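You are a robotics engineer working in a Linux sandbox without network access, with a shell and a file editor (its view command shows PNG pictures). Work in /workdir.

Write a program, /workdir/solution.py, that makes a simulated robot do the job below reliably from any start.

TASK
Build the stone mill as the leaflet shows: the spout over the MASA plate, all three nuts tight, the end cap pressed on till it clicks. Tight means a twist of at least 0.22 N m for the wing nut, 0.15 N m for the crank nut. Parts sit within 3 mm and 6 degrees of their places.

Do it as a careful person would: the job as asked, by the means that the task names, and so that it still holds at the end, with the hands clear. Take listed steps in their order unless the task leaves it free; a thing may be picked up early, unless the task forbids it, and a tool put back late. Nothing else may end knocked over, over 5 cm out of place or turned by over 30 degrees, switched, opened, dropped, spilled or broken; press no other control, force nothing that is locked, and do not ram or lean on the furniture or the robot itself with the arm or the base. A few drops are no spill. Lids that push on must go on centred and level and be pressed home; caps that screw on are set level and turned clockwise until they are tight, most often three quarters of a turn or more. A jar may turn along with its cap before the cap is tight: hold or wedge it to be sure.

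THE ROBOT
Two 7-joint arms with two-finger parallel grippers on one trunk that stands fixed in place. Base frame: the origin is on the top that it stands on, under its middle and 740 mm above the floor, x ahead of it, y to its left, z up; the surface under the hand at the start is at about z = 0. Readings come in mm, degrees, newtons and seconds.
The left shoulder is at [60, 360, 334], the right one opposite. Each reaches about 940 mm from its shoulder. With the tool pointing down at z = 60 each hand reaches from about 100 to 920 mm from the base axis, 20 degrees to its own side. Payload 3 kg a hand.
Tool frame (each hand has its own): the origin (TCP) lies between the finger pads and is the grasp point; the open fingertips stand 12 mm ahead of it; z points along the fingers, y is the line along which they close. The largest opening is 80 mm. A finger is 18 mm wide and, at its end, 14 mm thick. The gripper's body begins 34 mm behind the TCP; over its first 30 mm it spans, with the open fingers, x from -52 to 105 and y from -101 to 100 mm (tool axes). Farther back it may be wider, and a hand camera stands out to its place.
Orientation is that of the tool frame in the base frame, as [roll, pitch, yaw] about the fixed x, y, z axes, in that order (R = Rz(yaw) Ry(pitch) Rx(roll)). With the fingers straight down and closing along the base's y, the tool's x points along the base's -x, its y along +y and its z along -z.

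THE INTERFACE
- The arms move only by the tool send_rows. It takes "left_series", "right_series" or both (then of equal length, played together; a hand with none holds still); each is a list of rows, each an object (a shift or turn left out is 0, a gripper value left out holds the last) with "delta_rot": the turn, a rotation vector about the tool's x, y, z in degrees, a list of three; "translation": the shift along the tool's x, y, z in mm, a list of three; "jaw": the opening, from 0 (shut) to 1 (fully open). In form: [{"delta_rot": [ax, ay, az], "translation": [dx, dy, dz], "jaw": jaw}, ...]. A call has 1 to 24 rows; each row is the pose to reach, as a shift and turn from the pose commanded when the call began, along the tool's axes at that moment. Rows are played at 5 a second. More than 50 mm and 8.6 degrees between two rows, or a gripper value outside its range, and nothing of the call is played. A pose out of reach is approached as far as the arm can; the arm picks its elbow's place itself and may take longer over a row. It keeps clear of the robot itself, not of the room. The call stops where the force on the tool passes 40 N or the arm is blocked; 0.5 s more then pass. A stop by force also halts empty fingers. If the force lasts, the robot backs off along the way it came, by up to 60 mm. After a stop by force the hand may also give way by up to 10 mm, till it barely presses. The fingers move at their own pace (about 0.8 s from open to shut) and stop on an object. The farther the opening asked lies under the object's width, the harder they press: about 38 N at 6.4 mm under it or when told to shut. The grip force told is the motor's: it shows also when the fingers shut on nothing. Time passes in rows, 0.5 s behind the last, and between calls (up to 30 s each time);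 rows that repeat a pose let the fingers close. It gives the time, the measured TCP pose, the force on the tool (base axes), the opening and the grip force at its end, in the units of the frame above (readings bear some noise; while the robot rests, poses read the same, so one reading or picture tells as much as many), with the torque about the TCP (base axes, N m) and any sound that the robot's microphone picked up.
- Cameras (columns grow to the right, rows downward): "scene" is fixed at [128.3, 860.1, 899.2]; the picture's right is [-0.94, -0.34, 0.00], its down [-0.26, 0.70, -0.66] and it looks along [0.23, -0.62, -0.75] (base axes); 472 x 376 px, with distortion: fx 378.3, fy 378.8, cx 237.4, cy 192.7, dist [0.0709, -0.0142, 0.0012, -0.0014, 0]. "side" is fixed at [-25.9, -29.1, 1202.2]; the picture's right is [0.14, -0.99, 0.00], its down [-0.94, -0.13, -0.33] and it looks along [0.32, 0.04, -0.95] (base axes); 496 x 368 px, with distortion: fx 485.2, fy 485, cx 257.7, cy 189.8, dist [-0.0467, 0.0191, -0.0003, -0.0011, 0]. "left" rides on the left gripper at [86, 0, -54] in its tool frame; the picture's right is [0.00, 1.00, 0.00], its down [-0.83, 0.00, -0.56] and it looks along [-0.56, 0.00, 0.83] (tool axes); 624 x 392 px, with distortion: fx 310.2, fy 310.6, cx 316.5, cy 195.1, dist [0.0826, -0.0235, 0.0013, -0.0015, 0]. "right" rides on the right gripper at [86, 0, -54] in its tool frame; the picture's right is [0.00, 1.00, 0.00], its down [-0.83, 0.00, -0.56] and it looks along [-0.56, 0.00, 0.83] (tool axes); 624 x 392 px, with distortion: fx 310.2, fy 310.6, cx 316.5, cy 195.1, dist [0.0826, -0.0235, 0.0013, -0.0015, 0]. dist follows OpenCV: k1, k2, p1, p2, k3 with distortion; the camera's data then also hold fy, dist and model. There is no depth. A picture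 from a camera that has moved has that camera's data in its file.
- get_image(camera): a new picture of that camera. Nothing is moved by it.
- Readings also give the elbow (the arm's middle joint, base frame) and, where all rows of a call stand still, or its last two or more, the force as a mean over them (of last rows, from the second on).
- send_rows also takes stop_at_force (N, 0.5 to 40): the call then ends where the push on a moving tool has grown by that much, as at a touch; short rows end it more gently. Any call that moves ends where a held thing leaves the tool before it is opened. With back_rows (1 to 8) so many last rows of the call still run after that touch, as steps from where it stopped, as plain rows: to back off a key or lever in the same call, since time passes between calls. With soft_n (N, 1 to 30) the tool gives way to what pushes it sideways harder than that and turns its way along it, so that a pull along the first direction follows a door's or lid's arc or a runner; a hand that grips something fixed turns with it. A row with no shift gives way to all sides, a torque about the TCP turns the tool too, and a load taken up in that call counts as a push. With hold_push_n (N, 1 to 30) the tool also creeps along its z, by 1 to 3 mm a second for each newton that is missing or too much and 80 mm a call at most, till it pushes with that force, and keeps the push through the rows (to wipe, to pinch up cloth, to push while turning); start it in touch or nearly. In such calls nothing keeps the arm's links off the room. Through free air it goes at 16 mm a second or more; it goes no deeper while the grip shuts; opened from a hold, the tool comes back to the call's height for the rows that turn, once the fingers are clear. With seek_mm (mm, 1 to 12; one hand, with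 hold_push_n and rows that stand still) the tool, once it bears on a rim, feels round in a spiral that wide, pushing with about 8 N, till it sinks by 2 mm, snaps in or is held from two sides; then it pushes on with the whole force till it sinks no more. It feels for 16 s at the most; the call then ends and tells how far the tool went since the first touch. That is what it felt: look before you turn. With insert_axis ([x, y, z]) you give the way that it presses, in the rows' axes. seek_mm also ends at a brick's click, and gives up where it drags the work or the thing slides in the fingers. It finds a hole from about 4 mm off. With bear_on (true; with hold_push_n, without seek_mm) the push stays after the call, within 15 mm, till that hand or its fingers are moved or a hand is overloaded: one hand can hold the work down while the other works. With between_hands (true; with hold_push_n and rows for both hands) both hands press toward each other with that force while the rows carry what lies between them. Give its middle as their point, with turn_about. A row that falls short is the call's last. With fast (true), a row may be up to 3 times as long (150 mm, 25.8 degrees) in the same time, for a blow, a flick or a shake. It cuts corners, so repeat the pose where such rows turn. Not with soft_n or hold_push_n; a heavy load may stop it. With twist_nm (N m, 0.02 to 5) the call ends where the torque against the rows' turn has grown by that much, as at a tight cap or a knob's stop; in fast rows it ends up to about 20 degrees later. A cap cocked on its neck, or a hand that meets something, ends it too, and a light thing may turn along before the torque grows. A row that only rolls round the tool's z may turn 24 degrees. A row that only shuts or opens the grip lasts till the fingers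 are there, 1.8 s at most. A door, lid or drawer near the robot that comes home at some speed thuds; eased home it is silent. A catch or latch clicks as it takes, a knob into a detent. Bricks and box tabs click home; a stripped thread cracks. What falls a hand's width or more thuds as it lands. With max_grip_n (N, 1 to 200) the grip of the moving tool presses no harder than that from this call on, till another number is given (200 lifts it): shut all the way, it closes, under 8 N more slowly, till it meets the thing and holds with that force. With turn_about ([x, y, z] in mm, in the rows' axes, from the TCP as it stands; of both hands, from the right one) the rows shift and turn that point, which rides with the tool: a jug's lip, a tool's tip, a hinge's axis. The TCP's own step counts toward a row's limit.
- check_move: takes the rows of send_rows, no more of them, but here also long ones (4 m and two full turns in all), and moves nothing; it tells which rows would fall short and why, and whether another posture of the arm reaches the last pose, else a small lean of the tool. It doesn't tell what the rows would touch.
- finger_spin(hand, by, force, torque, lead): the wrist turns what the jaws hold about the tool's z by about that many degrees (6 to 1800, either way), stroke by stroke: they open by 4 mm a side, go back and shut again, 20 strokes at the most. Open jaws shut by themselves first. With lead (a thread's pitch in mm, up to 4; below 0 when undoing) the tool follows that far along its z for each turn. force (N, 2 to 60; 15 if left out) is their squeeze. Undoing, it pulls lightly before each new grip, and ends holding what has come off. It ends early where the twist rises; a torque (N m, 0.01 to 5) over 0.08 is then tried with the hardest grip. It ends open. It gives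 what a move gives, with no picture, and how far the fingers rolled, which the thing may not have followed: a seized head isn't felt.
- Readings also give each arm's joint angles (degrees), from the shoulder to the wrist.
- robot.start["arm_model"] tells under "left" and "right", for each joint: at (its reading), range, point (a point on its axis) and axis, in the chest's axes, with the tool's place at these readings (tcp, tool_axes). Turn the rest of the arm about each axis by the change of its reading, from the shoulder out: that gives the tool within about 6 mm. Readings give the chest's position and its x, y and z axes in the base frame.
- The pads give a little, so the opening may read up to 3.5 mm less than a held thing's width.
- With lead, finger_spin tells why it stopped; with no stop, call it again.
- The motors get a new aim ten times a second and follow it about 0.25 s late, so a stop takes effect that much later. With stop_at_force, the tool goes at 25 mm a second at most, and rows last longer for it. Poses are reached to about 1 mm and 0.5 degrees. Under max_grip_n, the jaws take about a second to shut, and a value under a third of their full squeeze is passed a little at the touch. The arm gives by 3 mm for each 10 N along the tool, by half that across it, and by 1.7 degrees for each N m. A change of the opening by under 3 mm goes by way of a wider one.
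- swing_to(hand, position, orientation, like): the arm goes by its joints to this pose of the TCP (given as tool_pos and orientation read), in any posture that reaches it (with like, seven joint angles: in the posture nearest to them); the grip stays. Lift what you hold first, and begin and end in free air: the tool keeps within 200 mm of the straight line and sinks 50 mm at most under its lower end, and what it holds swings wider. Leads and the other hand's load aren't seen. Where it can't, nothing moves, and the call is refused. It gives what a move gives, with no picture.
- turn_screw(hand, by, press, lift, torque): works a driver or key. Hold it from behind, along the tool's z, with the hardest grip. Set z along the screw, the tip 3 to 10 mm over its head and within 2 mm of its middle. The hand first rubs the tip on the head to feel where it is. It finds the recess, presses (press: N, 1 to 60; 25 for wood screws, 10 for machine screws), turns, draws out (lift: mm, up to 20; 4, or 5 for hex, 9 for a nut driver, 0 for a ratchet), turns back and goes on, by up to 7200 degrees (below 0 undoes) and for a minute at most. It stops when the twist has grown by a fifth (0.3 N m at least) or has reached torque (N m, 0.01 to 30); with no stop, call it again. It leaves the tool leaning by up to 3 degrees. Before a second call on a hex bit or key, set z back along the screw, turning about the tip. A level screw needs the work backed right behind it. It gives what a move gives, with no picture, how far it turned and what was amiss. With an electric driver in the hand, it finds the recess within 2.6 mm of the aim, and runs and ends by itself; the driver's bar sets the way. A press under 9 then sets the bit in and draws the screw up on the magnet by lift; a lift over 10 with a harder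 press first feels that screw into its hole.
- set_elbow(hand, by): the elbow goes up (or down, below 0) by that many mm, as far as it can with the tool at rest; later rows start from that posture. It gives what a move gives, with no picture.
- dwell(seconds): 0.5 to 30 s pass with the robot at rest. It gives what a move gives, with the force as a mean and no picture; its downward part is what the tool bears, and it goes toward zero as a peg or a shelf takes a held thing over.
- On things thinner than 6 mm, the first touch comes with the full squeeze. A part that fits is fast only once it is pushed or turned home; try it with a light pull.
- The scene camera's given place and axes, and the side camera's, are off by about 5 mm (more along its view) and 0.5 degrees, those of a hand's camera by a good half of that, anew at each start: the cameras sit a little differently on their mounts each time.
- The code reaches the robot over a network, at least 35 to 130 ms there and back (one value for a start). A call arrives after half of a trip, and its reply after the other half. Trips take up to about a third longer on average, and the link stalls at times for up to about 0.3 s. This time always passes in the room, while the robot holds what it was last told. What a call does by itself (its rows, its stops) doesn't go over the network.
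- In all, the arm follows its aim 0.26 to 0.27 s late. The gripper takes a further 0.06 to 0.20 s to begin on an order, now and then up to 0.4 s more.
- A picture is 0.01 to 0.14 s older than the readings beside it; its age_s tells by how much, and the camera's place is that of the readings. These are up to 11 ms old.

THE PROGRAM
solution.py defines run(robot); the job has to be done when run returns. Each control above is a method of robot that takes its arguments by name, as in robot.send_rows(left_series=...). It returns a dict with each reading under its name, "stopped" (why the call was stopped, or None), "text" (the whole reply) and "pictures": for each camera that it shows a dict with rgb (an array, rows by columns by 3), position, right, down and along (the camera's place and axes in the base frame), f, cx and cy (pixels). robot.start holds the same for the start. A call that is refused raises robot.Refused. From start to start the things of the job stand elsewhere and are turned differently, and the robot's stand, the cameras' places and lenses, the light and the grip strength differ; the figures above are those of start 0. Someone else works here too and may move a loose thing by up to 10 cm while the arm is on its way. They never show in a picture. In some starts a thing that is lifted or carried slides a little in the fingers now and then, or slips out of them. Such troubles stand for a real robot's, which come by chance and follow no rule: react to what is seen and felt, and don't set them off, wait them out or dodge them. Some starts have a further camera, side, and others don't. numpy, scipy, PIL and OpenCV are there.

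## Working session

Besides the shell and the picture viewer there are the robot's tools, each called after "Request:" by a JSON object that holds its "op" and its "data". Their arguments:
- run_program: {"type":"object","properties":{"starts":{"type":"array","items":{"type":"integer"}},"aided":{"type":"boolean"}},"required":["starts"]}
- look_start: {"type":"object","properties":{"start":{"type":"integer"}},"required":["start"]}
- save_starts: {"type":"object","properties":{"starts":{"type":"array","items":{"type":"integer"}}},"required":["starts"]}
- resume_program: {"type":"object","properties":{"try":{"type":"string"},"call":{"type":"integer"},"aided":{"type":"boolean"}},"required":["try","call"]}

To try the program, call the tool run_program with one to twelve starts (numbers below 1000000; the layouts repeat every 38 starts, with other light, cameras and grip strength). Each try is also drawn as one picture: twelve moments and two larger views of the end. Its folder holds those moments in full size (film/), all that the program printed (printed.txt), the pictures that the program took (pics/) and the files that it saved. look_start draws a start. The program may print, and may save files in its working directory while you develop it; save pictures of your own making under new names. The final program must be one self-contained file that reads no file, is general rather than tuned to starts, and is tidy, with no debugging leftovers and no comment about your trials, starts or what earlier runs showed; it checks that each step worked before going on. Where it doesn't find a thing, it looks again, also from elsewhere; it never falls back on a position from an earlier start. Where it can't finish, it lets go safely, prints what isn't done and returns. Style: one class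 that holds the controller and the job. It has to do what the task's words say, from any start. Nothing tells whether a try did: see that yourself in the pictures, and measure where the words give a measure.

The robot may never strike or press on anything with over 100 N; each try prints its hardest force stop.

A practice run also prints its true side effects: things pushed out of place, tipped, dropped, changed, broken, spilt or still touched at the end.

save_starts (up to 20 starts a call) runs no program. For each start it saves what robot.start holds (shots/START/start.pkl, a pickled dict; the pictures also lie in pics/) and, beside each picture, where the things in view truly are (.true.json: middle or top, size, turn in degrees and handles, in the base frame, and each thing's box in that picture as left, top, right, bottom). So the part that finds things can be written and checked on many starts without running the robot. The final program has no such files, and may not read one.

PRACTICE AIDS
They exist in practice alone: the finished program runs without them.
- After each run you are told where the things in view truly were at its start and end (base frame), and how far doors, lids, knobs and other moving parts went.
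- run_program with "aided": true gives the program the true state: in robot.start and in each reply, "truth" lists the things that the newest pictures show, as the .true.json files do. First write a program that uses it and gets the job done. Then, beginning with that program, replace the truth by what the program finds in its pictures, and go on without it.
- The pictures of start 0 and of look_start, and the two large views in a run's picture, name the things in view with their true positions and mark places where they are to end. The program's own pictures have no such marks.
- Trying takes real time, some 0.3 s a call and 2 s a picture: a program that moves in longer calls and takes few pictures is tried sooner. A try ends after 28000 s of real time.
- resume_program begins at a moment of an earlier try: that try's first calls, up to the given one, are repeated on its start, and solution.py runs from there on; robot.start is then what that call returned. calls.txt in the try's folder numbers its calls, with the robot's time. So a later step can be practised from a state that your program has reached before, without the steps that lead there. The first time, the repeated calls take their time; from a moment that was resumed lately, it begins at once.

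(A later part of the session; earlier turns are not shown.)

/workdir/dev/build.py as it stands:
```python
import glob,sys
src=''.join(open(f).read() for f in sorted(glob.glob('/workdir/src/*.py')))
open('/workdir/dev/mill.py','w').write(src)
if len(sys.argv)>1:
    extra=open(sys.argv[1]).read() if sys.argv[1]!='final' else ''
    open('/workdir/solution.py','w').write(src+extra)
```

```bash
cd /workdir && cat src/o_plan.py src/p_steps.py
```

```text
    # ------------------------------------------------------------ choosing a hand and a grasp

    def grasp_gaps(self, part, poses, tools, openings, rise):
        """The room that the hand has on its way up from each tool pose, with the part left at each pose."""
        seated = [other for other in self.parts.values() if other.seated and other is not part]
        near = [(other.shape, other.pose) for other in seated]
        loose = self.bodies([other.name for other in seated + [part]]) + self.stand + self.guards
        itself, back = [(part.shape, np.eye(4))], inv(poses)
        gap = np.full(len(tools), 40.0)
        for height in np.linspace(0, rise, int(rise / 20) + 2):
            rows = np.flatnonzero(gap > 0)
            if not len(rows):
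                break
            placed = raised(tools[rows], height)
            local, fingers = back[rows] @ placed, placed_fingers(placed, openings[rows])
            snug = np.min([body_distance(near, fingers, 10), fingers[..., 2],
                           body_distance(itself, placed_fingers(local, openings[rows]), 10)], 0) - FINGER_BALLS[:, 3]
            gap[rows] = np.min([gap[rows], 100 * snug.min(1), self.gaps(fingers, FINGER_BALLS[:, 3], loose, -50),
                                self.gaps(placed_balls(placed, HAND_BALLS), HAND_BALLS[:, 3], near + loose),
                                (body_distance(itself, placed_balls(local, HAND_BALLS), 60) - HAND_BALLS[:, 3]).min(1) + 3], 0)
        return gap

    def stations(self, part, poses, grasps, rise):
        """How hard it is for each hand to come down on the part at each pose with each grasp, and its joints above."""
        poses, size = np.array(poses), (2, len(poses), len(grasps))
        tools = (poses[:, None] @ np.array([grasp.pose for grasp in grasps])).reshape(-1, 4, 4)
        _, first, same = np.unique(np.round(tools.reshape(-1, 16) * 100 + 0.123), True, True, axis=0)
        openings = np.array([grasp.opening for grasp in grasps])[first % len(grasps)]
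        gap = self.grasp_gaps(part, poses[first // len(grasps)], tools[first], openings, rise)
        roomy = np.flatnonzero(gap > 2)
        joints, costs = np.zeros((2, len(first), 7)), np.full((2, len(first)), np.inf)
        chains = np.stack([raised(tools[first[roomy]], height) for height in np.linspace(rise, 0, int(rise / 70) + 2)], 1)
        for k, hand in enumerate(self.HANDS if len(roomy) else ()):
            joints[k, roomy], costs[k, roomy] = self.postures(hand, chains)
        costs += (np.clip(14 - gap, 0, 20) / 7) ** 2
        for hand, tool in part.shunned:
            apart = inv(tool) @ tools[first]
            costs[self.HANDS.index(hand)] += 3 * np.exp(-norm(apart[:, :3, 3], axis=1) / 60 - 3 * (3 - apart[:, :3, :3].trace(0, 1, 2)))
        return Record(poses=poses, grasps=grasps, costs=costs[:, same].reshape(size), joints=joints[:, same].reshape(*size, 7))

    def varied(self, part, grasp):
        """A grasp like the given one, but moved, turned and leaned at random, and with less room between the fingers."""
        tool = part.pose @ grasp.pose
        slide, spin, lean = self.random.uniform(-1, 1, 3) * (*part.kind.leeway, 25)
        middle = tool[:3, 3] + slide * unit(np.cross(tool[:3, 1], (0, 0, 1)))
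        moved = shift(*middle) @ turn(z=spin) @ shift(*-tool[:3, 3]) @ tool @ turn(y=lean)
        moved = raised(moved, lowest_tip(tool) - lowest_tip(moved))
        return Record(pose=inv(part.pose) @ moved, width=grasp.width, opening=max(grasp.opening - 4, grasp.width + 6),
                      cost=1.5 + tilt_of(moved @ DOWN) / 30, exact=False)

    def holds(self, part):
        """The handiest ways to take the part from where it lies, with unusual grasps if the usual ones are hard."""
        rise = self.pick_rise(part)
        usual = self.handiest(self.stations(part, [part.pose], part.kind.grasps, rise), 12)
        if self.least_cost(usual) < 5.5:
            return usual
        upper = [grasp for grasp in part.kind.grasps if (part.pose @ grasp.pose)[2, 2] < -0.3]
        grasps = [self.varied(part, upper[k]) for k in self.random.integers(len(upper), size=2500)]
        gap = self.grasp_gaps(part, np.array([part.pose] * len(grasps)), np.array([part.pose @ grasp.pose for grasp in grasps]),
                              np.array([grasp.opening for grasp in grasps]), rise)
        roomiest = [grasps[k] for k in np.argsort(-np.minimum(gap, 10), kind="stable")[:300]]
        return self.handiest(self.stations(part, [part.pose], usual.grasps + roomiest, rise), 12)

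    @staticmethod
    def least_cost(stations):
        return (stations.costs + [grasp.cost for grasp in stations.grasps]).min(initial=np.inf)

    @staticmethod
    def handiest(stations, count):
        """The same stations with only the grasps that suit them best."""
        costs = stations.costs.min((0, 1)) + [grasp.cost for grasp in stations.grasps]
        keep = [k for k in np.argsort(costs)[:count] if np.isfinite(costs[k])]
        return Record(poses=stations.poses, grasps=[stations.grasps[k] for k in keep],
                      costs=stations.costs[:, :, keep], joints=stations.joints[:, :, keep])

    @staticmethod
    def transfer_costs(starts, ends):
        """The cost of each transfer, by hand, pose at the start, pose at the end and grasp."""
        swivel = np.abs(starts.joints[:, :, None] - ends.joints[:, None])[..., [2, 4]].sum(-1) / 150
        return starts.costs[:, :, None] + ends.costs[:, None] + swivel + [grasp.cost for grasp in starts.grasps]

    def best_transfer(self, starts, ends, costs, final):
        h, _, i, k = np.unravel_index(costs.argmin(), costs.shape)
        return Record(hand=self.HANDS[h], grasp=starts.grasps[k], pose=ends.poses[i], cost=costs.min(), final=final,
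                      pick_joints=starts.joints[h, 0, k], place_joints=ends.joints[h, i, k])

    def pick_rise(self, part):
        if part.on_mill:
            return max(self.step_for(part).way[-1, 2] + 16 - part.pose[2, 3], 30)
        return max(60.0, apply(part.pose, part.kind.balls[:, :3])[:, 2].max() + 15)

    def seat_stations(self, part, step):
        ends = self.handiest(self.stations(part, step.poses, [g for g in part.kind.grasps if g.exact], step.rise), 300)
        if not ends.grasps:
            raise Trouble(f"no hand can reach the seat of the {part.name}")
        return ends

    def plan_direct(self, part, ends):
        starts = self.stations(part, [part.pose], ends.grasps, self.pick_rise(part))
        return self.best_transfer(starts, ends, self.transfer_costs(starts, ends), True)

    def plan_carry(self, hand, poses, rise):
        """The best transfer of the held part, just as it sits in the fingers, to one of the poses."""
        load, side = self.load[hand], self.HANDS.index(hand)
        grasp = Record(**{**vars(load.grasp), "pose": inv(load.pose)})
        spots = self.stations(load.part, poses, [grasp], rise)
        joints = spots.joints[side, :, 0]
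        costs = spots.costs[side, :, 0] + np.abs(joints - self.joints(hand))[:, [2, 4]].sum(1) / 150
        return Record(hand=hand, grasp=grasp, pose=poses[costs.argmin()], place_joints=joints[costs.argmin()], cost=costs.min())

    def free_poses(self, part):
        """Poses on the open table in which the part can be put down, in groups by place, the handiest first."""
        spots = table_grid((160, 600), (self.base[1, 3] - 500, self.base[1, 3] + 440), 25).reshape(-1, 3)
        yaws = range(0, part.kind.outline_period or part.kind.period or 1, 15 if part.kind.period == 90 else 30)
        poses = np.array([[shift(*spot) @ turn(z=yaw) @ part.kind.rest for yaw in yaws] for spot in spots])
        balls = part.kind.balls[::max(1, len(part.kind.balls) // 40)]
        bodies = self.bodies([part.name]) + self.stand + [(KEEP_FREE, self.base)]
        room = self.gaps(placed_balls(poses.reshape(-1, 4, 4), balls), balls[:, 3] + 20, bodies, -500).reshape(len(spots), -1)
        costs = np.hypot(spots[:, 0] - 400, (spots[:, 1] - part.pose[1, 3] / 2) / 2) / 150 - room.max(1) / 15
        chosen = []
        for k in np.argsort(costs):
            if room[k].max() > 0 and all(norm(spots[k] - spots[other]) > 90 for other in chosen):
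                chosen.append(k)
        return [poses[k, room[k] > 0] for k in chosen[:10]]

    def plan_relay(self, part, ends):
        """The best transfer to a spot on the table from which the seat can be reached; its cost is that of both ways."""
        starts, ends, best = self.holds(part), self.handiest(ends, 16), Record(cost=np.inf)
        for tried, poses in enumerate(self.free_poses(part) if starts.grasps else ()):
            onward = self.transfer_costs(self.stations(part, poses, ends.grasps, self.pick_rise(part)), ends).min((0, 2, 3))
            for k in np.argsort(onward)[:3]:
                if onward[k] < best.cost:
                    spots = self.stations(part, like_poses(poses[k], part.kind), starts.grasps, 40)
                    relay = self.best_transfer(starts, spots, self.transfer_costs(starts, spots) + onward[k], False)
                    best = min(best, relay, key=lambda transfer: transfer.cost)
            if best.cost < starts.costs.min() + ends.costs.min() + 4 + tried:
                break
        return best

    def plan_transfer(self, part, step):
        """The best way to take the part to its seat, or else to a spot from which there is one."""
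        ends = self.seat_stations(part, step)
        best = self.plan_direct(part, ends)
        if best.cost > ends.costs.min() + 6 + 6 * part.relays:
            relay = self.plan_relay(part, ends)
            best = relay if relay.cost + 3 < best.cost else best
        if np.isinf(best.cost):
            raise Trouble(f"no hand can take hold of the {part.name}")
        return best

    # ------------------------------------------------------------ where each part belongs

    def on_spindle(self, height):
        """The pose on the spindle's axis at this height; the spindle leans until the bush is in."""
        spindle = self.parts["spindle"]
        return (spindle.pose if spindle.seated else raised(self.base, SPINDLE_FOOT)) @ shift(z=height - SPINDLE_FOOT)

    def step_for(self, part):
        """The poses in which the part is let go, and the way down to them from where it first meets its mate.

        The way is a list of points that rise; short tells how far the part slides on by itself.
        """
        name, mill, top = part.sort, self.base, SPINDLE_FOOT + SPINDLE.high[2]
        runner, crank = self.parts["runner stone"], self.parts["crank"]
        short = part.kind.short
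        if name == "wing nut":
            taken = [other.pose[:3, 3] for other in self.parts.values() if other.sort == name and other.seated]
            posts = [mill @ shift(0, y, 160) for y in (POST_Y, -POST_Y)]
            seat = next(post for post in posts if all(norm(post[:3, 3] - place) > 50 for place in taken))
            way = [seat @ shift(z=5.5)]
        elif name in ("grip", "end cap"):
            pin = crank.pose @ shift(-CRANK_ARM)
            seat, way = pin @ shift(z=9.7 if name == "grip" else 66), [pin @ shift(z=CRANK.high[2])]
        elif name in ("trough", "bed stone", "spindle"):
            height, entry = {"trough": (18, 34), "bed stone": (21.5, 42), "spindle": (SPINDLE_FOOT, 52)}[name]
            seat, way = raised(mill, height), [raised(mill, entry)]
        elif name == "hopper":
            seat = shift(*runner.pose[:2, 3], 79.5)
            way = [raised(seat, top - 79.5)]
        elif name == "bridge":
            seat, way = raised(mill, 140) @ turn(z=90), [raised(mill, 168), self.on_spindle(184), self.on_spindle(top)]
        elif name == "bush":
            seat, way = raised(mill, 140), [raised(mill, 154), self.on_spindle(160), self.on_spindle(top)]
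        else:
            height = {"runner stone": 51.5, "feed worm": 66, "crank": SPINDLE_FOOT + 162, "crank nut": top - 5}[name]
            seat, way = self.on_spindle(height + short), [self.on_spindle(top)]
        period = {"spindle": 5, "crank": 90, "wing nut": 15}.get(name, part.kind.period or 15)
        way = np.array([pose[:3, 3] for pose in [seat] + way])
        return Record(poses=[seat @ turn(z=angle) for angle in range(0, 360, period)], way=way, short=short,
                      free={"hopper": 95, "spindle": 16, "bed stone": 7}.get(name, 0),
                      rise=(170 if name == "trough" else way[-1, 2] + 16) - seat[2, 3])
```

```bash
cd /workdir && cat src/q_work.py
```

```text
    # ------------------------------------------------------------ taking and putting

    def note(self, *what):
        pass

    def held_body(self, view):
        load = self.load[view.hand]
        return [(load.part.shape, view.tool @ load.pose)] if load else []

    def localise(self, view):
        """Corrects the view's and the tool's pose by where the base shows in the view."""
        screens = [body for body in self.bodies() if body[0] is not BASE] + self.held_body(view)
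        base, support = fit_pose([view], BASE, self.base, (1.2, 1.2, 1, 0.12, 0.12, 0.12), screens, shift(*view.tool[:3, 3]), 1)
        self.note("drift", untwist(inv(self.base) @ base), support)
        if support > 0.25:
            view.camera, view.tool = self.base @ inv(base) @ view.camera, self.base @ inv(base) @ view.tool
            self.bias[view.hand] = view.tool @ inv(view.reading)
        return view

    def fit_held(self, view, pose, spread, searches):
        """The held part's pose in the tool's frame that suits the view best, and its support."""
        shape = self.load[view.hand].part.shape
        fitted, support = fit_pose([view], shape, view.tool @ pose, spread, self.bodies(), view.tool, searches)
        return inv(view.tool) @ fitted, support

    def check_hold(self, view):
        """Follows the held part where it has slid or swung in the fingers."""
        load = self.load[view.hand]
        pivot = load.part.kind.pivot
        seen, support = self.fit_held(view, load.seen, SNUG, 1)
        first = support
        for angles, gain in (((0,), 1.15), ((-9, 9, -18, 18, -27, 27, -36, 36), 1.4)):
            if support < (1.0 if len(angles) == 1 else 0.62) * load.support:
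                fits = [self.fit_held(view, turn(y=angle) @ load.seen, (3, 0.5, 3, pivot / 3, max(pivot, abs(angle) / 4), pivot / 2.5), 2)
                        for angle in angles]
                best = max(fits, key=lambda fit: fit[1])
                if best[1] > gain * support + 0.02:
                    seen, support = best
        self.note("slid", untwist(seen @ inv(load.seen)), first, support, load.support)
        load.pose, load.seen = seen @ inv(load.seen) @ load.pose, seen
        if support < 0.3 * load.support:
            raise Trouble(f"the {load.part.name} does not sit in the fingers as it did")
        return view

    def confirm(self, part, views, spread, least=0.1):
        """Fits the part's pose to the views; the last of them has to bear it out."""
        before, part.trail = part.pose, [apply(part.pose, part.shape.middle)]
        self.refit(part, views, spread)
        score = self.score(part, views[-1:])
        self.note("confirm", untwist(inv(before) @ part.pose), score)
        if score < least:
            part.pose = None
            raise Trouble(f"the {part.name} is not where it was")

    def take_hold(self, part, move):
        hand, grasp = move.hand, move.grasp
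        self.set_jaws(hand, grasp.opening)
        self.travel(hand, move.pick_joints)
        rise, views = self.pick_rise(part), [self.look(hand)]
        self.confirm(part, views, ON_TABLE)
        goal = part.pose @ grasp.pose
        self.glide(hand, (raised(goal, rise), 5), (raised(goal, 7), 5), stop_at_force=6)
        self.confirm(part, views + [self.look(hand)], NEAR_TABLE, 0.06)
        self.glide(hand, (part.pose @ grasp.pose, 2), stop_at_force=5)
        self.set_jaws(hand, 0)
        if abs(self.opening(hand) - grasp.width) > 2.5 + grasp.width / 15:
            self.set_jaws(hand, grasp.opening)
            raise Trouble(f"the fingers missed the {part.name}")

    def pick(self, part, move):
        hand, rise = move.hand, self.pick_rise(part)
        self.take_hold(part, move)
        view = self.look(hand)
        self.refit(part, [view])
        load = Record(part=part, pose=inv(view.tool) @ part.pose, grasp=move.grasp, opening=self.opening(hand))
        self.load[hand], part.on_mill = load, False
        load.seen, load.support = self.fit_held(view, load.pose, SNUG, 0)
        self.note("grasp", untwist(load.pose @ move.grasp.pose), load.support, self.opening(hand))
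        self.glide(hand, (raised(self.commanded(hand), rise), 12))
        load.weight = -self.state[hand + "_force"][2]

    def holding(self, hand, pose):
        """The tool pose that puts the held part at this pose."""
        return pose @ inv(self.load[hand].pose)

    def carried(self, hand):
        return self.tool(hand) @ self.load[hand].pose

    def carry(self, move, poses, rise):
        """Takes the held part to above its place, or to another of the poses if it has slid; returns the place and a view."""
        hand, load = move.hand, self.load[move.hand]
        for _ in range(4):
            self.travel(hand, move.place_joints)
            view = self.check_hold(self.look(hand))
            if norm(untwist(load.pose @ move.grasp.pose)) < 6:
                return move.pose, view
            move = self.plan_carry(hand, poses, rise)
            if np.isinf(move.cost):
                break
        raise Trouble(f"the {load.part.name} has slid too far in the fingers")

    def release(self, hand, opening, rise):
        self.load[hand] = None
        self.set_jaws(hand, opening)
        self.glide(hand, (raised(self.tool(hand), 15), 5), (raised(self.tool(hand), rise), 15))

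    def put_down(self, part, move):
        hand = move.hand
        pose = self.carry(move, like_poses(move.pose, part.kind), 40)[0]
        self.glide(hand, *[(self.holding(hand, raised(pose, height)), pace) for height, pace in ((7, 5), (-4, 1))], stop_at_force=3)
        part.pose = pose
        part.relays += 1
        self.release(hand, move.grasp.opening, self.pick_rise(part))
        self.confirm(part, [self.look(hand)], ON_TABLE)

    # ------------------------------------------------------------ seating a part

    def sight_mate(self, view):
        """Fits the lean and the turn of the spindle, or of the crank once that is on."""
        mate = self.parts["crank" if self.parts["crank"].seated else "spindle"]
        if mate.seated:
            lean = 0.05 if self.parts["bush"].seated else 0.5
            upright = shift(*self.base[:2, 3], mate.pose[2, 3]) @ turn(z=yaw_of(mate.pose))
            screens = self.bodies([mate.name]) + self.held_body(view)
            mate.pose, support = fit_pose([view], mate.shape, upright, (0.3, 0.3, 0.1, lean, lean, 6), screens)
            self.note("mate", untwist(inv(self.base) @ mate.pose), support)

    def feel_in(self, hand, seat, way):
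        """Lets the held part sink along its way. Where it comes to stand on a rim, it is rubbed round and set on anew."""
        load = self.load[hand]
        sort, near = load.part.kind, min(5, (way[-1, 2] - seat[2, 3]) / 2.2)
        loose = self.parts["spindle"].seated and not self.parts["bush"].seated and sort is not KINDS["bridge"]

        def tool_at(height, offset):
            x, y = (np.interp(height, way[:, 2], way[:, k]) + offset[k] for k in (0, 1))
            return self.holding(hand, shift(x, y, height) @ turn(z=offset[2]) @ shift(*-seat[:3, 3]) @ seat)

        middle, stalls, height = np.zeros(3), 0, self.carried(hand)[2, 3]
        for _ in range(60):
            rows = int(np.clip((height - seat[2, 3]) / (0.4 * sort.push) + (1 if sort.short else 3), 3, 12 if sort.push < 4 else 20))
            offsets = np.zeros((rows, 3))
            if stalls and (stalls % 3 != 0 if loose else stalls % 4 == 0):
                offsets = np.tile(self.random.normal(size=3) * (1, 1, sort.slack) * min(0.4 + 0.12 * stalls, 2), (7, 1))
                self.glide(hand, (raised(self.commanded(hand), 3.5), 4), (tool_at(height + 3, middle + offsets[0]), 4))
            elif stalls:
                offsets = spiral(min(0.8 + 0.7 * stalls, 3.5), sort.slack * min(stalls / 2, 2), self.random.uniform(0, 7))
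            self.bear_down(hand, [tool_at(height, middle + offset) for offset in offsets], sort.push)
            force = np.array(self.state[hand + "_force"]) + (0, 0, load.weight)
            sunk, height = height - self.carried(hand)[2, 3], self.carried(hand)[2, 3]
            self.note("felt", stalls, height - seat[2, 3], middle + offsets[-1], force)
            stalled = sunk < 0.25 * sort.push * len(offsets) and (sunk < 1.8 or force[2] > sort.push / 2)
            if height < seat[2, 3] + (near if stalled else 2.5 if sort.short else 1):
                return
            if sunk > 1.8:
                middle, stalls = middle + offsets[-1], 0
            stalls += stalled
            if norm(force[:2]) > 2.5:
                middle[:2] += force[:2] / 6 + 0.4 * unit(force[:2])
            if stalled and stalls % 3 == 0:
                self.check_hold(self.localise(self.look(hand)))
                height = self.carried(hand)[2, 3]
            if stalls > 14:
                break
        raise Trouble(f"the {load.part.name} would not go down")

    def seat(self, part, move):
        """Takes the held part to its seat; returns the pose that it is to have there."""
        hand, step = move.hand, self.step_for(part)
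        seat, view = self.carry(move, step.poses, step.rise)
        for height, options in ((10, {}), (3, dict(stop_at_force=8))):
            self.sight_mate(self.localise(view or self.check_hold(self.look(hand))))
            step, view = self.step_for(part), None
            seat = min(step.poses, key=lambda pose: norm(untwist(inv(seat) @ pose)))
            self.glide(hand, (self.holding(hand, shift(*step.way[-1] + (0, 0, height) - seat[:3, 3]) @ seat), 10), **options)
        if step.free:
            self.glide(hand, (raised(self.commanded(hand), -step.free), 5), stop_at_force=5)
        self.feel_in(hand, seat, step.way)
        self.note("seated at", untwist(inv(self.base) @ self.carried(hand)))
        return seat @ shift(z=-step.short)

    def check_seat(self, part, hand):
        """Looks whether the part lies where it belongs; if it doesn't, notes where it is."""
        view, seat, others = self.localise(self.look(hand)), part.pose, self.bodies([part.name])
        fits = [fit_pose([view], part.shape, seat, (1.2, 1.2, 1.2, 1, 1, 3), others)]
        if fits[0][1] < 0.45:
            fits += [fit_pose([view], part.shape, raised(seat, height), (2, 2, 3, 2, 2, 6), others) for height in range(0, 140, 8)]
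        pose, support = max(fits, key=lambda fit: fit[1] * (1.3 if fit is fits[0] else 1))
        miss = untwist(inv(seat) @ pose)
        self.note("lies at", untwist(inv(self.base) @ pose), miss, support)
        part.pose, part.trail = (pose if support > 0.22 else None), [seat[:3, 3]]
        if part.pose is None or norm(miss[:3]) > 3 or norm(miss[3:5]) > 4:
            part.seated, part.on_mill = False, part.pose is not None
            raise Trouble(f"the {part.name} is not in its seat")

    # ------------------------------------------------------------ nuts and the cap

    def free_turn(self, hand):
        """How far the tool can roll back and ahead about its own axis."""
        arm, angles = self.arms[hand], np.arange(-180, 181, 4.0)
        poses = np.array([self.tool(hand) @ turn(z=angle) for angle in angles])
        blocked = angles[self.gaps(placed_balls(poses, HAND_BALLS), HAND_BALLS[:, 3], self.bodies()) < 4]
        low, high = np.sort((arm.limits[:, 6] - self.joints(hand)[6]) * np.sign(arm.axes[6] @ arm.tool[:3, 2]))
        return min(-low - 10, *(-blocked[blocked < 0] - 4), 180), min(high - 10, *(blocked[blocked > 0] - 4), 180)

    def roll(self, hand, part, angle, pace, torque):
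        """Turns the gripped nut clockwise while bearing down on it; tells if its twist stopped the tool."""
        count, before = int(np.ceil(angle / pace)), self.tool(hand)
        poses = [self.commanded(hand) @ turn(z=angle * k / count) for k in range(1, count + 1)]
        stopped = self.bear_down(hand, poses, 3, twist_nm=torque)
        moved = np.r_[np.array(self.state[hand + "_force"][:2]) / 20, self.tool(hand)[2, 3] - before[2, 3]]
        part.pose = shift(*moved) @ part.pose @ turn(z=yaw_of(self.tool(hand)) - yaw_of(before))
        self.note("stroke", angle, wrap(yaw_of(before) - yaw_of(self.tool(hand)) - 150) + 150, torque, part.pose[:3, 3] - self.base[:3, 3], self.state[hand + "_moment"], self.state[hand + "_force"], self.opening(hand), stopped and stopped[:50])
        return "torque" in (stopped or "")

    def regrip(self, hand, part, grasp, back):
        """Lets go of the nut, rolls back and grips it again."""
        over_nut = shift(*part.pose[:3, 3] + grasp.pose[:3, 3]) @ turn(z=yaw_of(self.commanded(hand) @ DOWN)) @ DOWN
        centred, count = inv(self.commanded(hand)) @ over_nut, int(np.ceil(back / 23.5))
        steps = [np.eye(4), centred] + [centred @ turn(z=-back * k / count) for k in range(1, count + 1)]
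        self.play(hand, steps + steps[-1:], [part_span(part.shape) + 12] * len(steps) + [0])
        if abs(self.opening(hand) - grasp.width) > 4:
            raise Trouble(f"the fingers lost their grip on the {part.name}")

    def screw_down(self, hand, part, grasp):
        """Runs the nut down in quick strokes until it is snug, then tightens it slowly."""
        snug = False
        for _ in range(30):
            ahead = self.free_turn(hand)[1]
            if ahead > 30:
                stopped = self.roll(hand, part, min(ahead, 72), 3, 0.33) if snug else self.roll(hand, part, ahead, 22.5, 0.15)
                if snug and stopped:
                    return
                snug = stopped
            self.follow_turns(hand, part)
            back = self.free_turn(hand)[0]
            self.regrip(hand, part, grasp, back - back % 180 if part.kind.period else back)
        raise Trouble(f"the {part.name} would not get tight")

    def follow_turns(self, hand, part):
        """Finds how far the crank has turned along with its nut."""
        crank = self.parts["crank"]
        if part.sort == "crank nut":
            view = self.localise(self.look(hand))
            fits = [fit_pose([view], CRANK, crank.pose @ turn(z=angle), (0.3, 0.3, 0.1, 0.05, 0.05, 7), self.bodies(["crank"]), searches=1)
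                    for angle in range(0, -200, -12)]
            pose, support = max(fits, key=lambda fit: fit[1])
            self.note("crank", yaw_of(crank.pose), yaw_of(pose), support, fits[0][1])
            crank.pose = pose

    def press_home(self, hand):
        for force in (12, 25):
            if not self.sounds:
                self.glide(hand, (raised(self.tool(hand), -4 - force / 3), 1), stop_at_force=force)
        self.note("sounds", self.sounds)

    # ------------------------------------------------------------ the job

    def fit_part(self, part):
        """Takes the part one stage further; tells if it is fitted."""
        if part.seated:
            return self.retighten(part)
        step = self.step_for(part)
        move = self.plan_transfer(part, step)
        hand = move.hand
        self.note("plan", part.name, move.hand, move.final, move.cost, untwist(move.grasp.pose @ DOWN))
        self.pick(part, move)
        if not move.final:
            self.put_down(part, move)
            return False
        self.sounds = []
        part.pose = self.seat(part, move)
        if part.sort == "end cap":
            self.press_home(hand)
            part.pose = raised(part.pose, -1)
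        if part.sort in ("wing nut", "crank nut"):
            part.pose, part.seated, self.load[hand] = self.carried(hand), True, None
            return self.tighten(part, move)
        part.seated = True
        self.release(hand, move.grasp.opening, step.rise)
        self.check_seat(part, hand)
        return True

    def tighten(self, part, move):
        self.screw_down(move.hand, part, move.grasp)
        self.release(move.hand, part_span(part.shape) + 12, 40)
        self.note("ends at", part.pose[:3, 3] - self.base[:3, 3])
        part.pose[2, 3] = 152 if part.sort == "wing nut" else 184
        view = self.localise(self.look(move.hand))
        pose, support = fit_pose([view], part.shape, part.pose, (1, 1, 2, 0.1, 0.1, 15), self.bodies([part.name]))
        self.note("nut lies at", untwist(inv(self.base) @ pose), support)
        return True

    def retighten(self, part):
        """Takes hold of a nut that is already on its thread, and tightens it."""
        grasps = [grasp for grasp in part.kind.grasps if grasp.exact]
        spots = self.stations(part, [part.pose], grasps, self.pick_rise(part))
        move = self.best_transfer(spots, spots, self.transfer_costs(spots, spots), True)
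        if np.isinf(move.cost):
            raise Trouble(f"no hand can get at the {part.name} to tighten it")
        self.take_hold(part, move)
        return self.tighten(part, move)

    def withdraw(self, hand):
        """Lifts the hand straight up, clear of the mill if it is over it."""
        tool, load = self.tool(hand), self.load[hand]
        middle = self.carried(hand) if load else tool
        height = 225 if norm(middle[:2, 3] - self.base[:2, 3]) < 150 else 70
        if not load and self.opening(hand) > 1 and self.state[hand + "_grip_force"] > 3:
            self.set_jaws(hand, self.opening(hand) + 30)
        if middle[2, 3] < height:
            self.glide(hand, (raised(tool, height - middle[2, 3]), 5), stop_at_force=20)

    def set_aside(self, hand):
        part = self.load[hand].part
        for poses in self.free_poses(part):
            move = self.plan_carry(hand, np.concatenate([like_poses(pose, part.kind) for pose in poses]), 40)
            if move.cost < 10:
                return self.put_down(part, move)
        raise Trouble(f"there is no place to put the {part.name} down")

    def persist(self, part, work):
        """Repeats a piece of work until it tells that it is done, and picks up the thread after any trouble."""
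        troubles, shaken = [], False
        for _ in range(10):
            try:
                for hand in self.HANDS if shaken else ():
                    self.withdraw(hand)
                    if self.load[hand]:
                        self.set_aside(hand)
                shaken = False
                if part.pose is None:
                    self.search(part)
                if work(part):
                    return
            except (Trouble, self.robot.Refused) as error:
                self.note("TROUBLE", error)
                troubles, shaken = troubles + [str(error)], True
                if troubles.count(str(error)) > 3:
                    break
        raise Trouble(troubles[-1] if troubles else f"the {part.name} could not be brought to its seat")

    def hold_cost(self, part):
        return self.least_cost(self.holds(part))

    def make_room(self):
        """Moves aside those parts which the growing mill would put out of reach."""
        places, later = [part.pose for part in self.parts.values()], []
        for part in self.parts.values():
            step = self.step_for(part)
            if norm(apply(part.pose, part.shape.middle)[:2] - self.base[:2, 3]) < 300 and part.sort != "trough":
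                ends = self.seat_stations(part, step)
                cost = self.plan_direct(part, ends).cost - ends.costs.min() if part.sort == "spindle" else self.hold_cost(part)
                later.append((part, ends, cost))
            part.pose, part.seated = raised(step.poses[0], -step.short), True
        for part, place in zip(self.parts.values(), places):
            part.pose, part.seated = place, False
        for part, ends, cost in later:
            self.note("room", part.name, cost, self.hold_cost(part))
            if cost > max(self.hold_cost(part) + 2, 5):
                self.persist(part, lambda _: self.move_aside(part, ends))

    def move_aside(self, part, ends):
        move = self.plan_relay(part, ends)
        if np.isfinite(move.cost):
            self.pick(part, move)
            self.put_down(part, move)
        return True
```

```bash
cd /workdir && cat src/n_see.py
```

```text
    # ------------------------------------------------------------ finding the mill and its parts

    def look_from_above(self, hands, point, height, elevations=(90, 78, 66)):
        """A list with a view of the point, as near to the height and the first elevation as an arm gets; or an empty one."""
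        ways = np.array(list(product((1, 1.3), elevations, range(0, 360, 30))))
        poses = np.array([viewpoint(point, far * height / np.sin(np.radians(steep)), steep, bearing) for far, steep, bearing in ways])
        screens = self.stand + [body for body in self.fixtures.values() if body[0] is not UNSEEN]
        clear = [unhidden(np.array([point], float) + (0, 0, 3), (pose @ MOUNT)[:3, 3], screens)[0] for pose in poses]
        costs = 3 * ways[:, 0] + np.abs(elevations[0] - ways[:, 1]) / 12 + np.where(clear, 0, 20)
        hand = self.reach(hands, poses, costs)
        return [self.look(hand)] if hand else []

    def sweep(self, xs, ys, height):
        """Views of the table from above these places, which are counted from the base."""
        spots = [self.base[:3, 3] + (x, y, 0) for k, y in enumerate(ys) for x in xs[::1 if k % 2 else -1]]
        divide = np.clip(50, min(spot[1] for spot in spots) + 1, max(spot[1] for spot in spots) - 1)
        return [view for spot in spots for view in self.look_from_above([self.HANDS[int(spot[1] < divide)]], spot, height)]

    def mask(self, views, bodies=()):
        """Marks the pixels of each view that show neither the robot nor the wall nor the bodies."""
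        for view in views:
            hidden = covered(view, finger_bodies(view.tool, view.opening) + self.stand + list(bodies))
            view.open = ~hidden & (table_points(view)[..., 0] < self.wall - 2)

    def survey(self):
        """Finds the base, the room round it and all the parts."""
        self.fixtures["unseen"] = (UNSEEN, np.eye(4))
        self.park("right")
        views = []
        for hand, spot in (("left", (350, 300, 0)), ("right", (350, -50, 0)), ("left", (400, 550, 0)), ("right", (400, -300, 0))):
            if self.base is None:
                views += self.look_from_above([hand], spot, 520)
                self.base = self.find_base(views)
        if self.base is None:
            raise Trouble("the mill's base is nowhere to be seen")
        views += self.sweep((-170, 130), (460, 230, 0, -230, -460), 440)
        self.study(views)
        del self.fixtures["unseen"]
        for _ in range(3):
            views += [view for part in self.unproven() for view in self.inspect(part)]
            self.find_parts(self.missing(), views)
        self.map_clutter(views)

    def study(self, views):
        found = self.find_base(views)
        self.base = self.base if found is None else found
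        self.calibrate(views)
        self.wall = 1000.0
        self.mask(views)
        self.base = max((self.base, self.base @ turn(z=180)), key=lambda pose: self.plate_contrast(views, pose))
        self.fixtures["base"] = (BASE, self.base)
        self.find_room(views)
        self.find_parts(self.missing(), views)
        self.map_clutter(views)

    def unproven(self):
        return sorted((part for part in self.parts.values() if part.pose is not None and not part.proven),
                      key=lambda part: -part.pose[1, 3])

    def inspect(self, part):
        """Looks at the part from close by, and forgets its place if it isn't there."""
        middle = apply(part.pose, part.shape.middle)
        height = 190 + 0.3 * norm(part.shape.high - part.shape.low)
        views = self.look_from_above(self.HANDS, middle, height, (74, 86, 62, 50))
        if views:
            self.refit(part, views, anew=True)
        part.proven = not views or self.score(part, views) > 0.19
        if not part.proven:
            part.mistaken.append(middle)
            part.pose = None
        return views

    def refit(self, part, views, spread=ON_TABLE, anew=False):
        """Fits a part on the table to the views; anew also tries its other turns."""
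        self.mask(views, self.bodies([part.name]))
        seeds = [part.pose]
        if anew and part.sort == "spindle":
            middle = shift(*apply(part.pose, part.shape.middle))
            seeds = [middle @ turn(z=angle) @ inv(middle) @ part.pose @ shift(z=z) for angle in SIDES for z in (-12, 0, 12)]
        elif anew and part.kind.period and not part.kind.outline_period:
            seeds = [part.pose @ turn(z=angle) for angle in range(0, 180, 15)]
        others = self.bodies([part.name])
        part.pose = max((fit_pose(views, part.shape, seed, spread, others) for seed in seeds), key=lambda fit: fit[1])[0]

    def score(self, part, views):
        """How well the edges and the colours in the views bear out the part's pose, from 0 to 1."""
        support = fit_pose(views, part.shape, part.pose, SNUG, self.bodies([part.name]), searches=0)[1]
        return support * overlap(views, part.shape, part.pose, part.kind.colours)

    def search(self, part):
        """Looks for a part that isn't where it was: first where it was last seen or held, then all over the table."""
        places = part.trail + [self.base[:3, 3] + (x, y, 0) for y in (0, 230, 460, -230, -460) for x in (-170, 130)]
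        part.pose, part.mistaken, views = None, [], []
        for place in np.array(places) * (1, 1, 0):
            self.fixtures["unseen"] = (solid(lathe([(0, 200), (85, 200)])), shift(*place))
            try:
                views += self.look_from_above(self.HANDS, place, 330)
            finally:
                del self.fixtures["unseen"]
            for _ in range(2):
                self.find_parts([part], views, place)
                if part.pose is not None:
                    views += self.inspect(part)
                if part.pose is not None:
                    return
        raise Trouble(f"the {part.name} is nowhere to be seen")

    def missing(self):
        return [part for part in self.parts.values() if part.pose is None]

    def find_base(self, views):
        self.mask(views)
        grid = table_grid((150, 620), (-500, 800))
        evidence = level_map(views, [share_of(tints_of(view), (BOARD, RED)) for view in views], grid, 18)[0]
        fits = []
        for pose in likely_places(evidence, grid, BASE, np.eye(4), 180, 5):
            pose = shift(*pose[:3, 3]) @ turn(z=wrap(yaw_of(pose), 180))
            fits += [fit_pose([view], BASE, pose, ON_TABLE) for view in best_views(views, pose[:3, 3], 2)]
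        pose, support = max(fits, key=lambda fit: fit[1], default=(None, 0))
        return pose if support > 0.3 else None

    def calibrate(self, views):
        """Finds how each camera really sits on its hand, from the finger pads and from the base."""
        merged = [pad_view([view for view in views if view.hand == hand]) for hand in self.HANDS]
        pads = [(view, points, tangents, 4 * weights) for view in merged
                for points, tangents, weights in [pad_edges(view.opening)]]
        self.mount = {view.hand: rough_mount(view) for view in merged}
        for _ in range(2):
            for view in views:
                view.camera = view.told @ self.mount[view.hand]
            sights = [(view, *seen_edges(view, BASE, inv(view.camera) @ self.base, finger_bodies(view.tool, view.opening)))
                      for view in views]
            sights = [sight for sight in sights if len(sight[1]) > 150]

            def trial(values):
                mounts = {hand: self.mount[hand] @ twist(six) for hand, six in zip(self.HANDS, values[3:].reshape(2, 6))}
                return mounts, self.base @ shift(*values[:2]) @ turn(z=values[2])

            def seen_as(values):
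                mounts, base = trial(values)
                return ([inv(sight[0].told @ mounts[sight[0].hand]) @ base for sight in sights]
                        + [inv(MOUNT @ mounts[hand]) for hand in self.HANDS])

            spread = [3, 3, 3] + [2, 2, 2, 0.5, 0.5, 0.5] * 2
            self.mount, self.base = trial(fit_edges(sights + pads, seen_as, spread, (4, 2.5, 1.5))[0])
        for view in views:
            view.camera = view.told @ self.mount[view.hand]

    def plate_contrast(self, views, pose):
        """How much yellower the middle of the base's front is than its ends, if the base has this pose."""
        contrasts = [0.0]
        spots = apply(pose, [[(-85, y + k, z) for k in range(-24, 25, 6) for z in (5, 9, 13)] for y in (0, -75, 75)])
        for view in views:
            pixels, eye = pixels_of(view, spots), apply(inv(pose), view.camera[:3, 3])
            if eye[0] < -110 and in_picture(view, pixels).all() and sample(view.open.astype(np.float32), pixels).min() > 0.5:
                tints = sample(tints_of(view), pixels).mean(1)
                contrasts.append((tints[1:] - tints[0])[:, :2].sum(1).min())
        return max(contrasts)

    def find_room(self, views):
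        """Finds the wall and the leaflet."""
        grid = table_grid((self.base[0, 3] + 60, 950), (self.base[1, 3] - 600, self.base[1, 3] + 600))
        for view in views:
            view.bare = cv2.erode((bare_table(view) & view.open).astype(np.float32), np.ones((3, 3)))
        taken = not_bare(views, grid)[0]
        self.wall = np.percentile(np.where(taken, 0, grid[..., 0]).max(0), 70) + 3
        taken = np.where(grid[..., 0] < self.wall - 4, taken, 0.5).astype(np.float32)
        fits = [fit_pose(best_views(views, pose[:3, 3], 6), LEAFLET, pose, ON_TABLE)
                for pose in likely_places(taken, grid, LEAFLET, turn(z=-16), 33, 4)]
        if fits:
            self.fixtures["leaflet"] = (LEAFLET, max(fits, key=lambda fit: fit[1])[0])

    def candidates(self, name, views, grid, allowed):
        """Poses on the table at which the views may show this kind of part, with their scores, the best first."""
        sort = KINDS[name]
        evidence = level_map(views, [share_of(tints_of(view), sort.colours) for view in views], grid, sort.level)[0]
        poses = likely_places(evidence, grid, sort.shape, sort.rest, sort.outline_period, 10, allowed)
        if name in ("spindle", "crank"):
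            poses += [shift(*middle) @ turn(z=180) @ shift(*-middle) @ pose
                      for pose in poses[:3] for middle in [apply(pose, sort.shape.middle)]]
        rough = [(pose, best_views(views, apply(pose, sort.shape.middle), 4)) for pose in poses]
        rough = sorted(((overlap(near, sort.shape, pose, sort.colours), pose, near) for pose, near in rough),
                       key=lambda entry: -entry[0])
        found = []
        for agreement, pose, near in rough[:5]:
            if agreement > 0.5 * rough[0][0]:
                pose, support = fit_pose(near, sort.shape, pose, ON_TABLE, searches=1)
                found.append(Record(kind=name, pose=pose, support=support, agreement=overlap(near, sort.shape, pose, sort.colours)))
                found[-1].score = support * found[-1].agreement
        return sorted(found, key=lambda entry: -entry.score)

    def find_parts(self, parts, views, around=None):
        """Gives the parts the poses that suit the views best, the large ones first; it searches around a point if given."""
        if around is None:
            grid = table_grid((-60, self.wall), self.base[1, 3] + np.array([-700, 700]))
        else:
            grid = table_grid(around[0] + np.array([-240, 240]), around[1] + np.array([-240, 240]))
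        for large in (True, False):
            wanted = [part for part in parts if (norm(part.shape.high - part.shape.low) > 100) == large]
            self.mask(views, [body for body in self.bodies() if body[0] is not UNSEEN])
            allowed = large or ~large_patches(views, grid)
            found = [entry for sort in dict.fromkeys(part.sort for part in wanted)
                     for entry in self.candidates(sort, views, grid, allowed)]
            for entry in sorted(found, key=lambda entry: -entry.score):
                part = next((part for part in wanted if part.sort == entry.kind and part.pose is None), None)
                if part and entry.score > 0.12 and not self.taken(part, entry.pose):
                    part.pose, part.score = entry.pose, entry.score

    def taken(self, part, pose):
        """Whether the part would share its place with a known one, or lie where it was not found before."""
        middle = apply(pose, part.shape.middle)
        for other in self.parts.values():
            if other.pose is not None and other is not part and not other.seated:
                for a, here, b, there in ((part, pose, other, other.pose), (other, other.pose, part, pose)):
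                    spot = apply(inv(there) @ here, a.shape.middle)
                    if norm((spot - b.shape.middle)[:2] / (b.shape.high - b.shape.low)[:2]) < 0.5 and b.sort != "spindle":
                        return True
        return any(norm(middle - place) < 12 for place in part.mistaken)

    def map_clutter(self, views, cell=6.0):
        """Maps whatever else stands on the table, from where it hides the table top."""
        grid = table_grid((-60, self.wall - 8), self.base[1, 3] + np.array([-800, 800]), cell)
        self.mask(views)
        for view in views:
            known = covered(view, [body for body in self.bodies() if body[0] is not UNSEEN] + self.stand, 5)
            bare = (bare_table(view) & view.open) | known
            view.bare = cv2.erode(cv2.medianBlur(bare.astype(np.float32), 3), np.ones((5, 5)))
        table = np.zeros(grid.shape[:2], np.uint8)
        spots = np.argwhere(ndimage.binary_opening(~not_bare(views, grid)[0], iterations=4))
        cv2.fillConvexPoly(table, cv2.convexHull(spots[:, ::-1].astype(np.int32)), 1)
        filled = np.zeros(table.shape + (36,), bool)
        for k in range(int(110 / cell)):
            filled[..., k] = np.all(not_bare(views, grid + (0, 0, k * cell)), 0)
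        filled &= ndimage.binary_erosion(table, iterations=4)[..., None]
        filled &= ndimage.binary_dilation(filled[..., 1:4].all(2), iterations=6)[..., None]
        filled = np.maximum.accumulate(filled[..., ::-1], 2)[..., ::-1]
        distances = np.minimum(ndimage.distance_transform_edt(~filled) * cell - cell / 2, 100) if filled.any() else filled + 100.0
        self.clutter = Record(corner=grid[0, 0], cell=cell, distances=distances)

    def new_part(self, name):
        sort = name if name in KINDS else name.split(" ", 1)[1]
        return Record(name=name, sort=sort, kind=KINDS[sort], shape=KINDS[sort].shape, pose=None, seated=False, on_mill=False, proven=False, relays=0,
                      mistaken=[], trail=[], shunned=[])
```

```bash
cd /workdir && cat dev/hook_base.py dev/h10.py dev/mk.sh dev/lg.py
```

```text
import pickle,time,os,json,sys,traceback
np.set_printoptions(precision=1,suppress=True,linewidth=200)
LOG=open('log.txt','w') if os.path.basename(os.getcwd())!='workdir' else sys.stdout
def log(*a):print(*a,file=LOG,flush=True)
KEYS=('mount','bias','base','parts','fixtures','wall','clutter','load','extra')
class Dev(MillBuilder):
    nv=0;nc=0;tag='';extra=None
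    def call(self,control,**a):
        t=time.time();h=a.get('hand') or ('left' if 'left_series' in a else 'right');t0=self.state['t']
        try:r=super().call(control,**a)
        except self.robot.Refused as e:
            log('  REFUSED',control,e);raise
        self.nc+=1;s=self.state
        x={k:v for k,v in a.items() if 'series' not in k and k not in('hand','position','orientation','like')}
        if control=='swing_to':x=f"like{np.array(a['like'])} q{self.joints(h)}"
        if control=='send_rows':r0=a[h+'_series'];x=f"n{len(r0)} {np.array(r0[-1]['translation'])}{np.array(r0[-1]['delta_rot'])} {x or ''}"
        tx=' '.join(l for l in r['text'].split('\n') if not any(l.startswith(k) for k in('left_','right_','chest','t: ','stopped (')) and 'joints allow' not in l)
        log(f"  #{self.nc} {s['t']:.1f} {control[:5]} {h[0]} {x or ''} -> {s[h+'_tool_pos']} {s[h+'_orientation']} F{s[h+'_force']} M{s[h+'_moment']} o{s[h+'_opening']} g{s[h+'_grip_force']} {r['stopped'] or ''} {tx[:400]}")
        return r
    def look(self,hand):
        v=super().look(hand);self.nc+=1
        v.tag=self.tag+'-'+sys._getframe(1).f_code.co_name
        d={k:x for k,x in vars(v).items() if k!='tones'};d['rgb']=cv2.imencode('.png',v.rgb)[1]
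        d['world']={n:(p.pose,p.seated) for n,p in self.parts.items()};d['load']={h:l and (l.part.name,l.pose) for h,l in self.load.items()};d['base']=self.base
        pickle.dump(d,open(f'v{self.nc:03d}_{v.tag.replace(" ","")}.pkl','wb'));log(f'  #{self.nc} look',hand,v.tag)
        return v
    def save(self,name):
        pickle.dump({'nc':self.nc,'st':{k:v for k,v in self.state.items() if k not in('pictures','truth')},**{k:getattr(self,k) for k in KEYS}},open(f'ck_{name.replace(" ","")}.pkl','wb'));log('CHECKPOINT',name,self.nc)
    def restore(self,f):
        d=pickle.load(open(f,'rb'))
        for k,v in d.items():setattr(self,k,v)
        self.bias={h:np.eye(4) for h in self.HANDS}
        for p in self.parts.values():
            for k,v in vars(self.new_part(p.name)).items():
                if k in('kind','shape') or not hasattr(p,k):setattr(p,k,v)
    def inspect(self,part):
        self.tag=part.name;r=super().inspect(part);log('INSPECT',part.name,part.proven,None if part.pose is None or not r else round(self.score(part,r),2),None if part.pose is None else (part.pose[:2,3],round(yaw_of(part.pose),1)));return r
    def note(self,*a):
        if a[0]=='TROUBLE':print(f"{self.state['t']:.0f}s",a[1]);self.ntr=getattr(self,'ntr',0)+1;self.save(f'trouble{self.ntr}')
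        log('   ',*[np.round(x,2).tolist() if isinstance(x,(np.ndarray,float,np.floating)) else x for x in a])
    def persist(self,part,work):
        self.tag=part.name;log('PART',part.name);super().persist(part,work);self.save(part.name+('' if part.seated else '_aside'))
    def cheat(self):
        s=self.s=int(os.getcwd().split('_start')[1].split('/')[0]);w=pickle.load(open('/workdir/dev/worlds.pkl','rb'))[s%38]
        self.base=w['base'];self.wall=w['wall'];bx,by=self.base[:2,3]
        self.fixtures={'base':(BASE,self.base),'leaflet':(LEAFLET,w['leaflet']),'div':(solid(block((-96,96),(-55,2),(0,88)),lathe([(0,102),(52,60)],190,-194),lathe([(0,90),(58,60)],-60,-179)),shift(bx+30,by-506))}
        for n,P in w['parts'].items():self.parts[n].pose=P;self.parts[n].proven=True
        self.park('right');views=[]
        for h,k in(('left',1),('right',-1)):
            for d in((-100,120*k,0),(60,0,0),(-60,-60*k,0)):views+=self.look_from_above([h],self.base[:3,3]+d,380)
        self.calibrate(views);self.fixtures['base']=(BASE,self.base);log('CAL',self.base[:2,3],yaw_of(self.base),[untwist(m) for m in self.mount.values()]);self.save('cheat')
TN={'trough':('masa trough',(-14.5,0,12)),'bed stone':('bed stone',(0,0,15)),'runner stone':('runner stone',(0,0,22)),'feed worm':('feed worm',(0,0,25)),'hopper':('corn hopper',(0,0,27)),'bridge':('mill bridge',(0,0,6)),'bush':('bearing bush',(0,0,11)),'crank':('mill crank',(-37.5,0,37)),'grip':('crank grip',(0,0,27.5)),'wing nut':('wing nut',(0,0,10.5)),'crank nut':('crank nut',(0,0,8)),'end cap':('end cap',(0,0,8)),'spindle':('mill spindle',(0,0,95))}
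class Spy:
    def __init__(s,r):s.r=r;s.truth=None
    def __getattr__(s,k):return getattr(s.r,k)
    def get_image(s,**a):
        x=s.r.get_image(**a);s.truth=x.get('truth');return x
def tline(b,part,pose):
    T=getattr(b.robot,'truth',None)
    if not T or pose is None:return ''
    n,c=TN[part.sort];c=apply(pose,c);ts=[t for t in T if t['name']==n]
    if not ts:return f'{part.name}:unseen'
    t=min(ts,key=lambda t:norm(t['centre']-c))
    return f"{part.name}: true-bel{np.array(t['centre'])-c} @{np.array(t['centre'])-b.base[:3,3]} yaw{t['yaw']:.0f}/{yaw_of(pose):.1f} tilt{t['tilt']}/{tilt_of(pose):.1f} z{t['foot_top_z']}"
def truthlog(b,*names):
    o=[tline(b,l.part,b.carried(h)) for h,l in b.load.items() if l]+[tline(b,b.parts[n],b.parts[n].pose) for n in names]
    if any(o):log('    TRUE',' | '.join(o))
def _wrap(name,after):
    f=getattr(MillBuilder,name)
    def g(self,*a,**k):
        r=f(self,*a,**k);after(self,*a);return r
    setattr(Dev,name,g)
_wrap('sight_mate',lambda b,v:truthlog(b,*[n for n in('spindle','crank') if b.parts[n].seated][-1:]))
_wrap('check_seat',lambda b,p,*a:truthlog(b,p.name,*['spindle']*(b.parts['spindle'].seated and p.name!='spindle')))
_wrap('follow_turns',lambda b,h,p:p.sort=='crank nut' and truthlog(b,'crank','crank nut'))
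_wrap('tighten',lambda b,p,*a:truthlog(b,p.name))
def chain(b,names):
    for n in names:
        p=b.parts[n]
        try:b.persist(p,b.fit_part)
        except Exception as e:
            log('FAILED',n,repr(e),traceback.format_exc() if not isinstance(e,Trouble) else '');print('FAILED',n,e)
            for h,l in b.load.items():
                if l:b.look(h);truthlog(b)
            return False
    return True
def run(robot):
    b=Dev(Spy(robot));b.cheat()
    if b.s in(6,25,1):
        b.make_room();chain(b,ORDER)
    else:
        chain(b,['spindle','bridge','bush','first wing nut','second wing nut','crank','crank nut','grip','end cap'])
    print('t',b.state['t'])
#!/bin/bash
cd /workdir; cat dev/hook_base.py $1 > dev/_h.py; python3 dev/build.py dev/_h.py; python3 -c "import solution"; date
import sys,re,glob
f=f'/workdir/runs/{sys.argv[1]}/log.txt';a=sys.argv[2] if len(sys.argv)>2 else '';b=sys.argv[3] if len(sys.argv)>3 else None
full=len(sys.argv)>4
on=not a;n=0
for l in open(f):
    if not on and a in l:on=True
    elif on and b and b in l:break
    if not on:continue
    l=l.rstrip()
    if ' swing ' in l and 'stopped' not in l:n+=1;continue
    if n:print(f'  ({n} swings)');n=0
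    if ' look ' in l:l=' '.join(l.split()[:2])
    l=re.sub(r'stopped \(\w+ hand\): ','STOP ',l).replace('(the readings are from after the stop); the commanded pose is now the measured one','').replace('send_ ','').replace("'stop_at_force'",'saf')
    l=re.sub(r"stops so far: .*? N","",l)
    l=re.sub(r'(left|right)? ?joints allow.*?\]','',l)
    l=re.sub(r'\s+',' ',l).replace('[ ','[').replace(', ',' ')
    if not full:
        if l.startswith(' #') and 'look' not in l and 'STOP' not in l and 'seek' not in l and 'spin' not in l and 'finge' not in l:continue
        if ' look' in l:continue
    print(re.sub(r'head pan tilt: \[[^]]*\]','',l)[:330])
```

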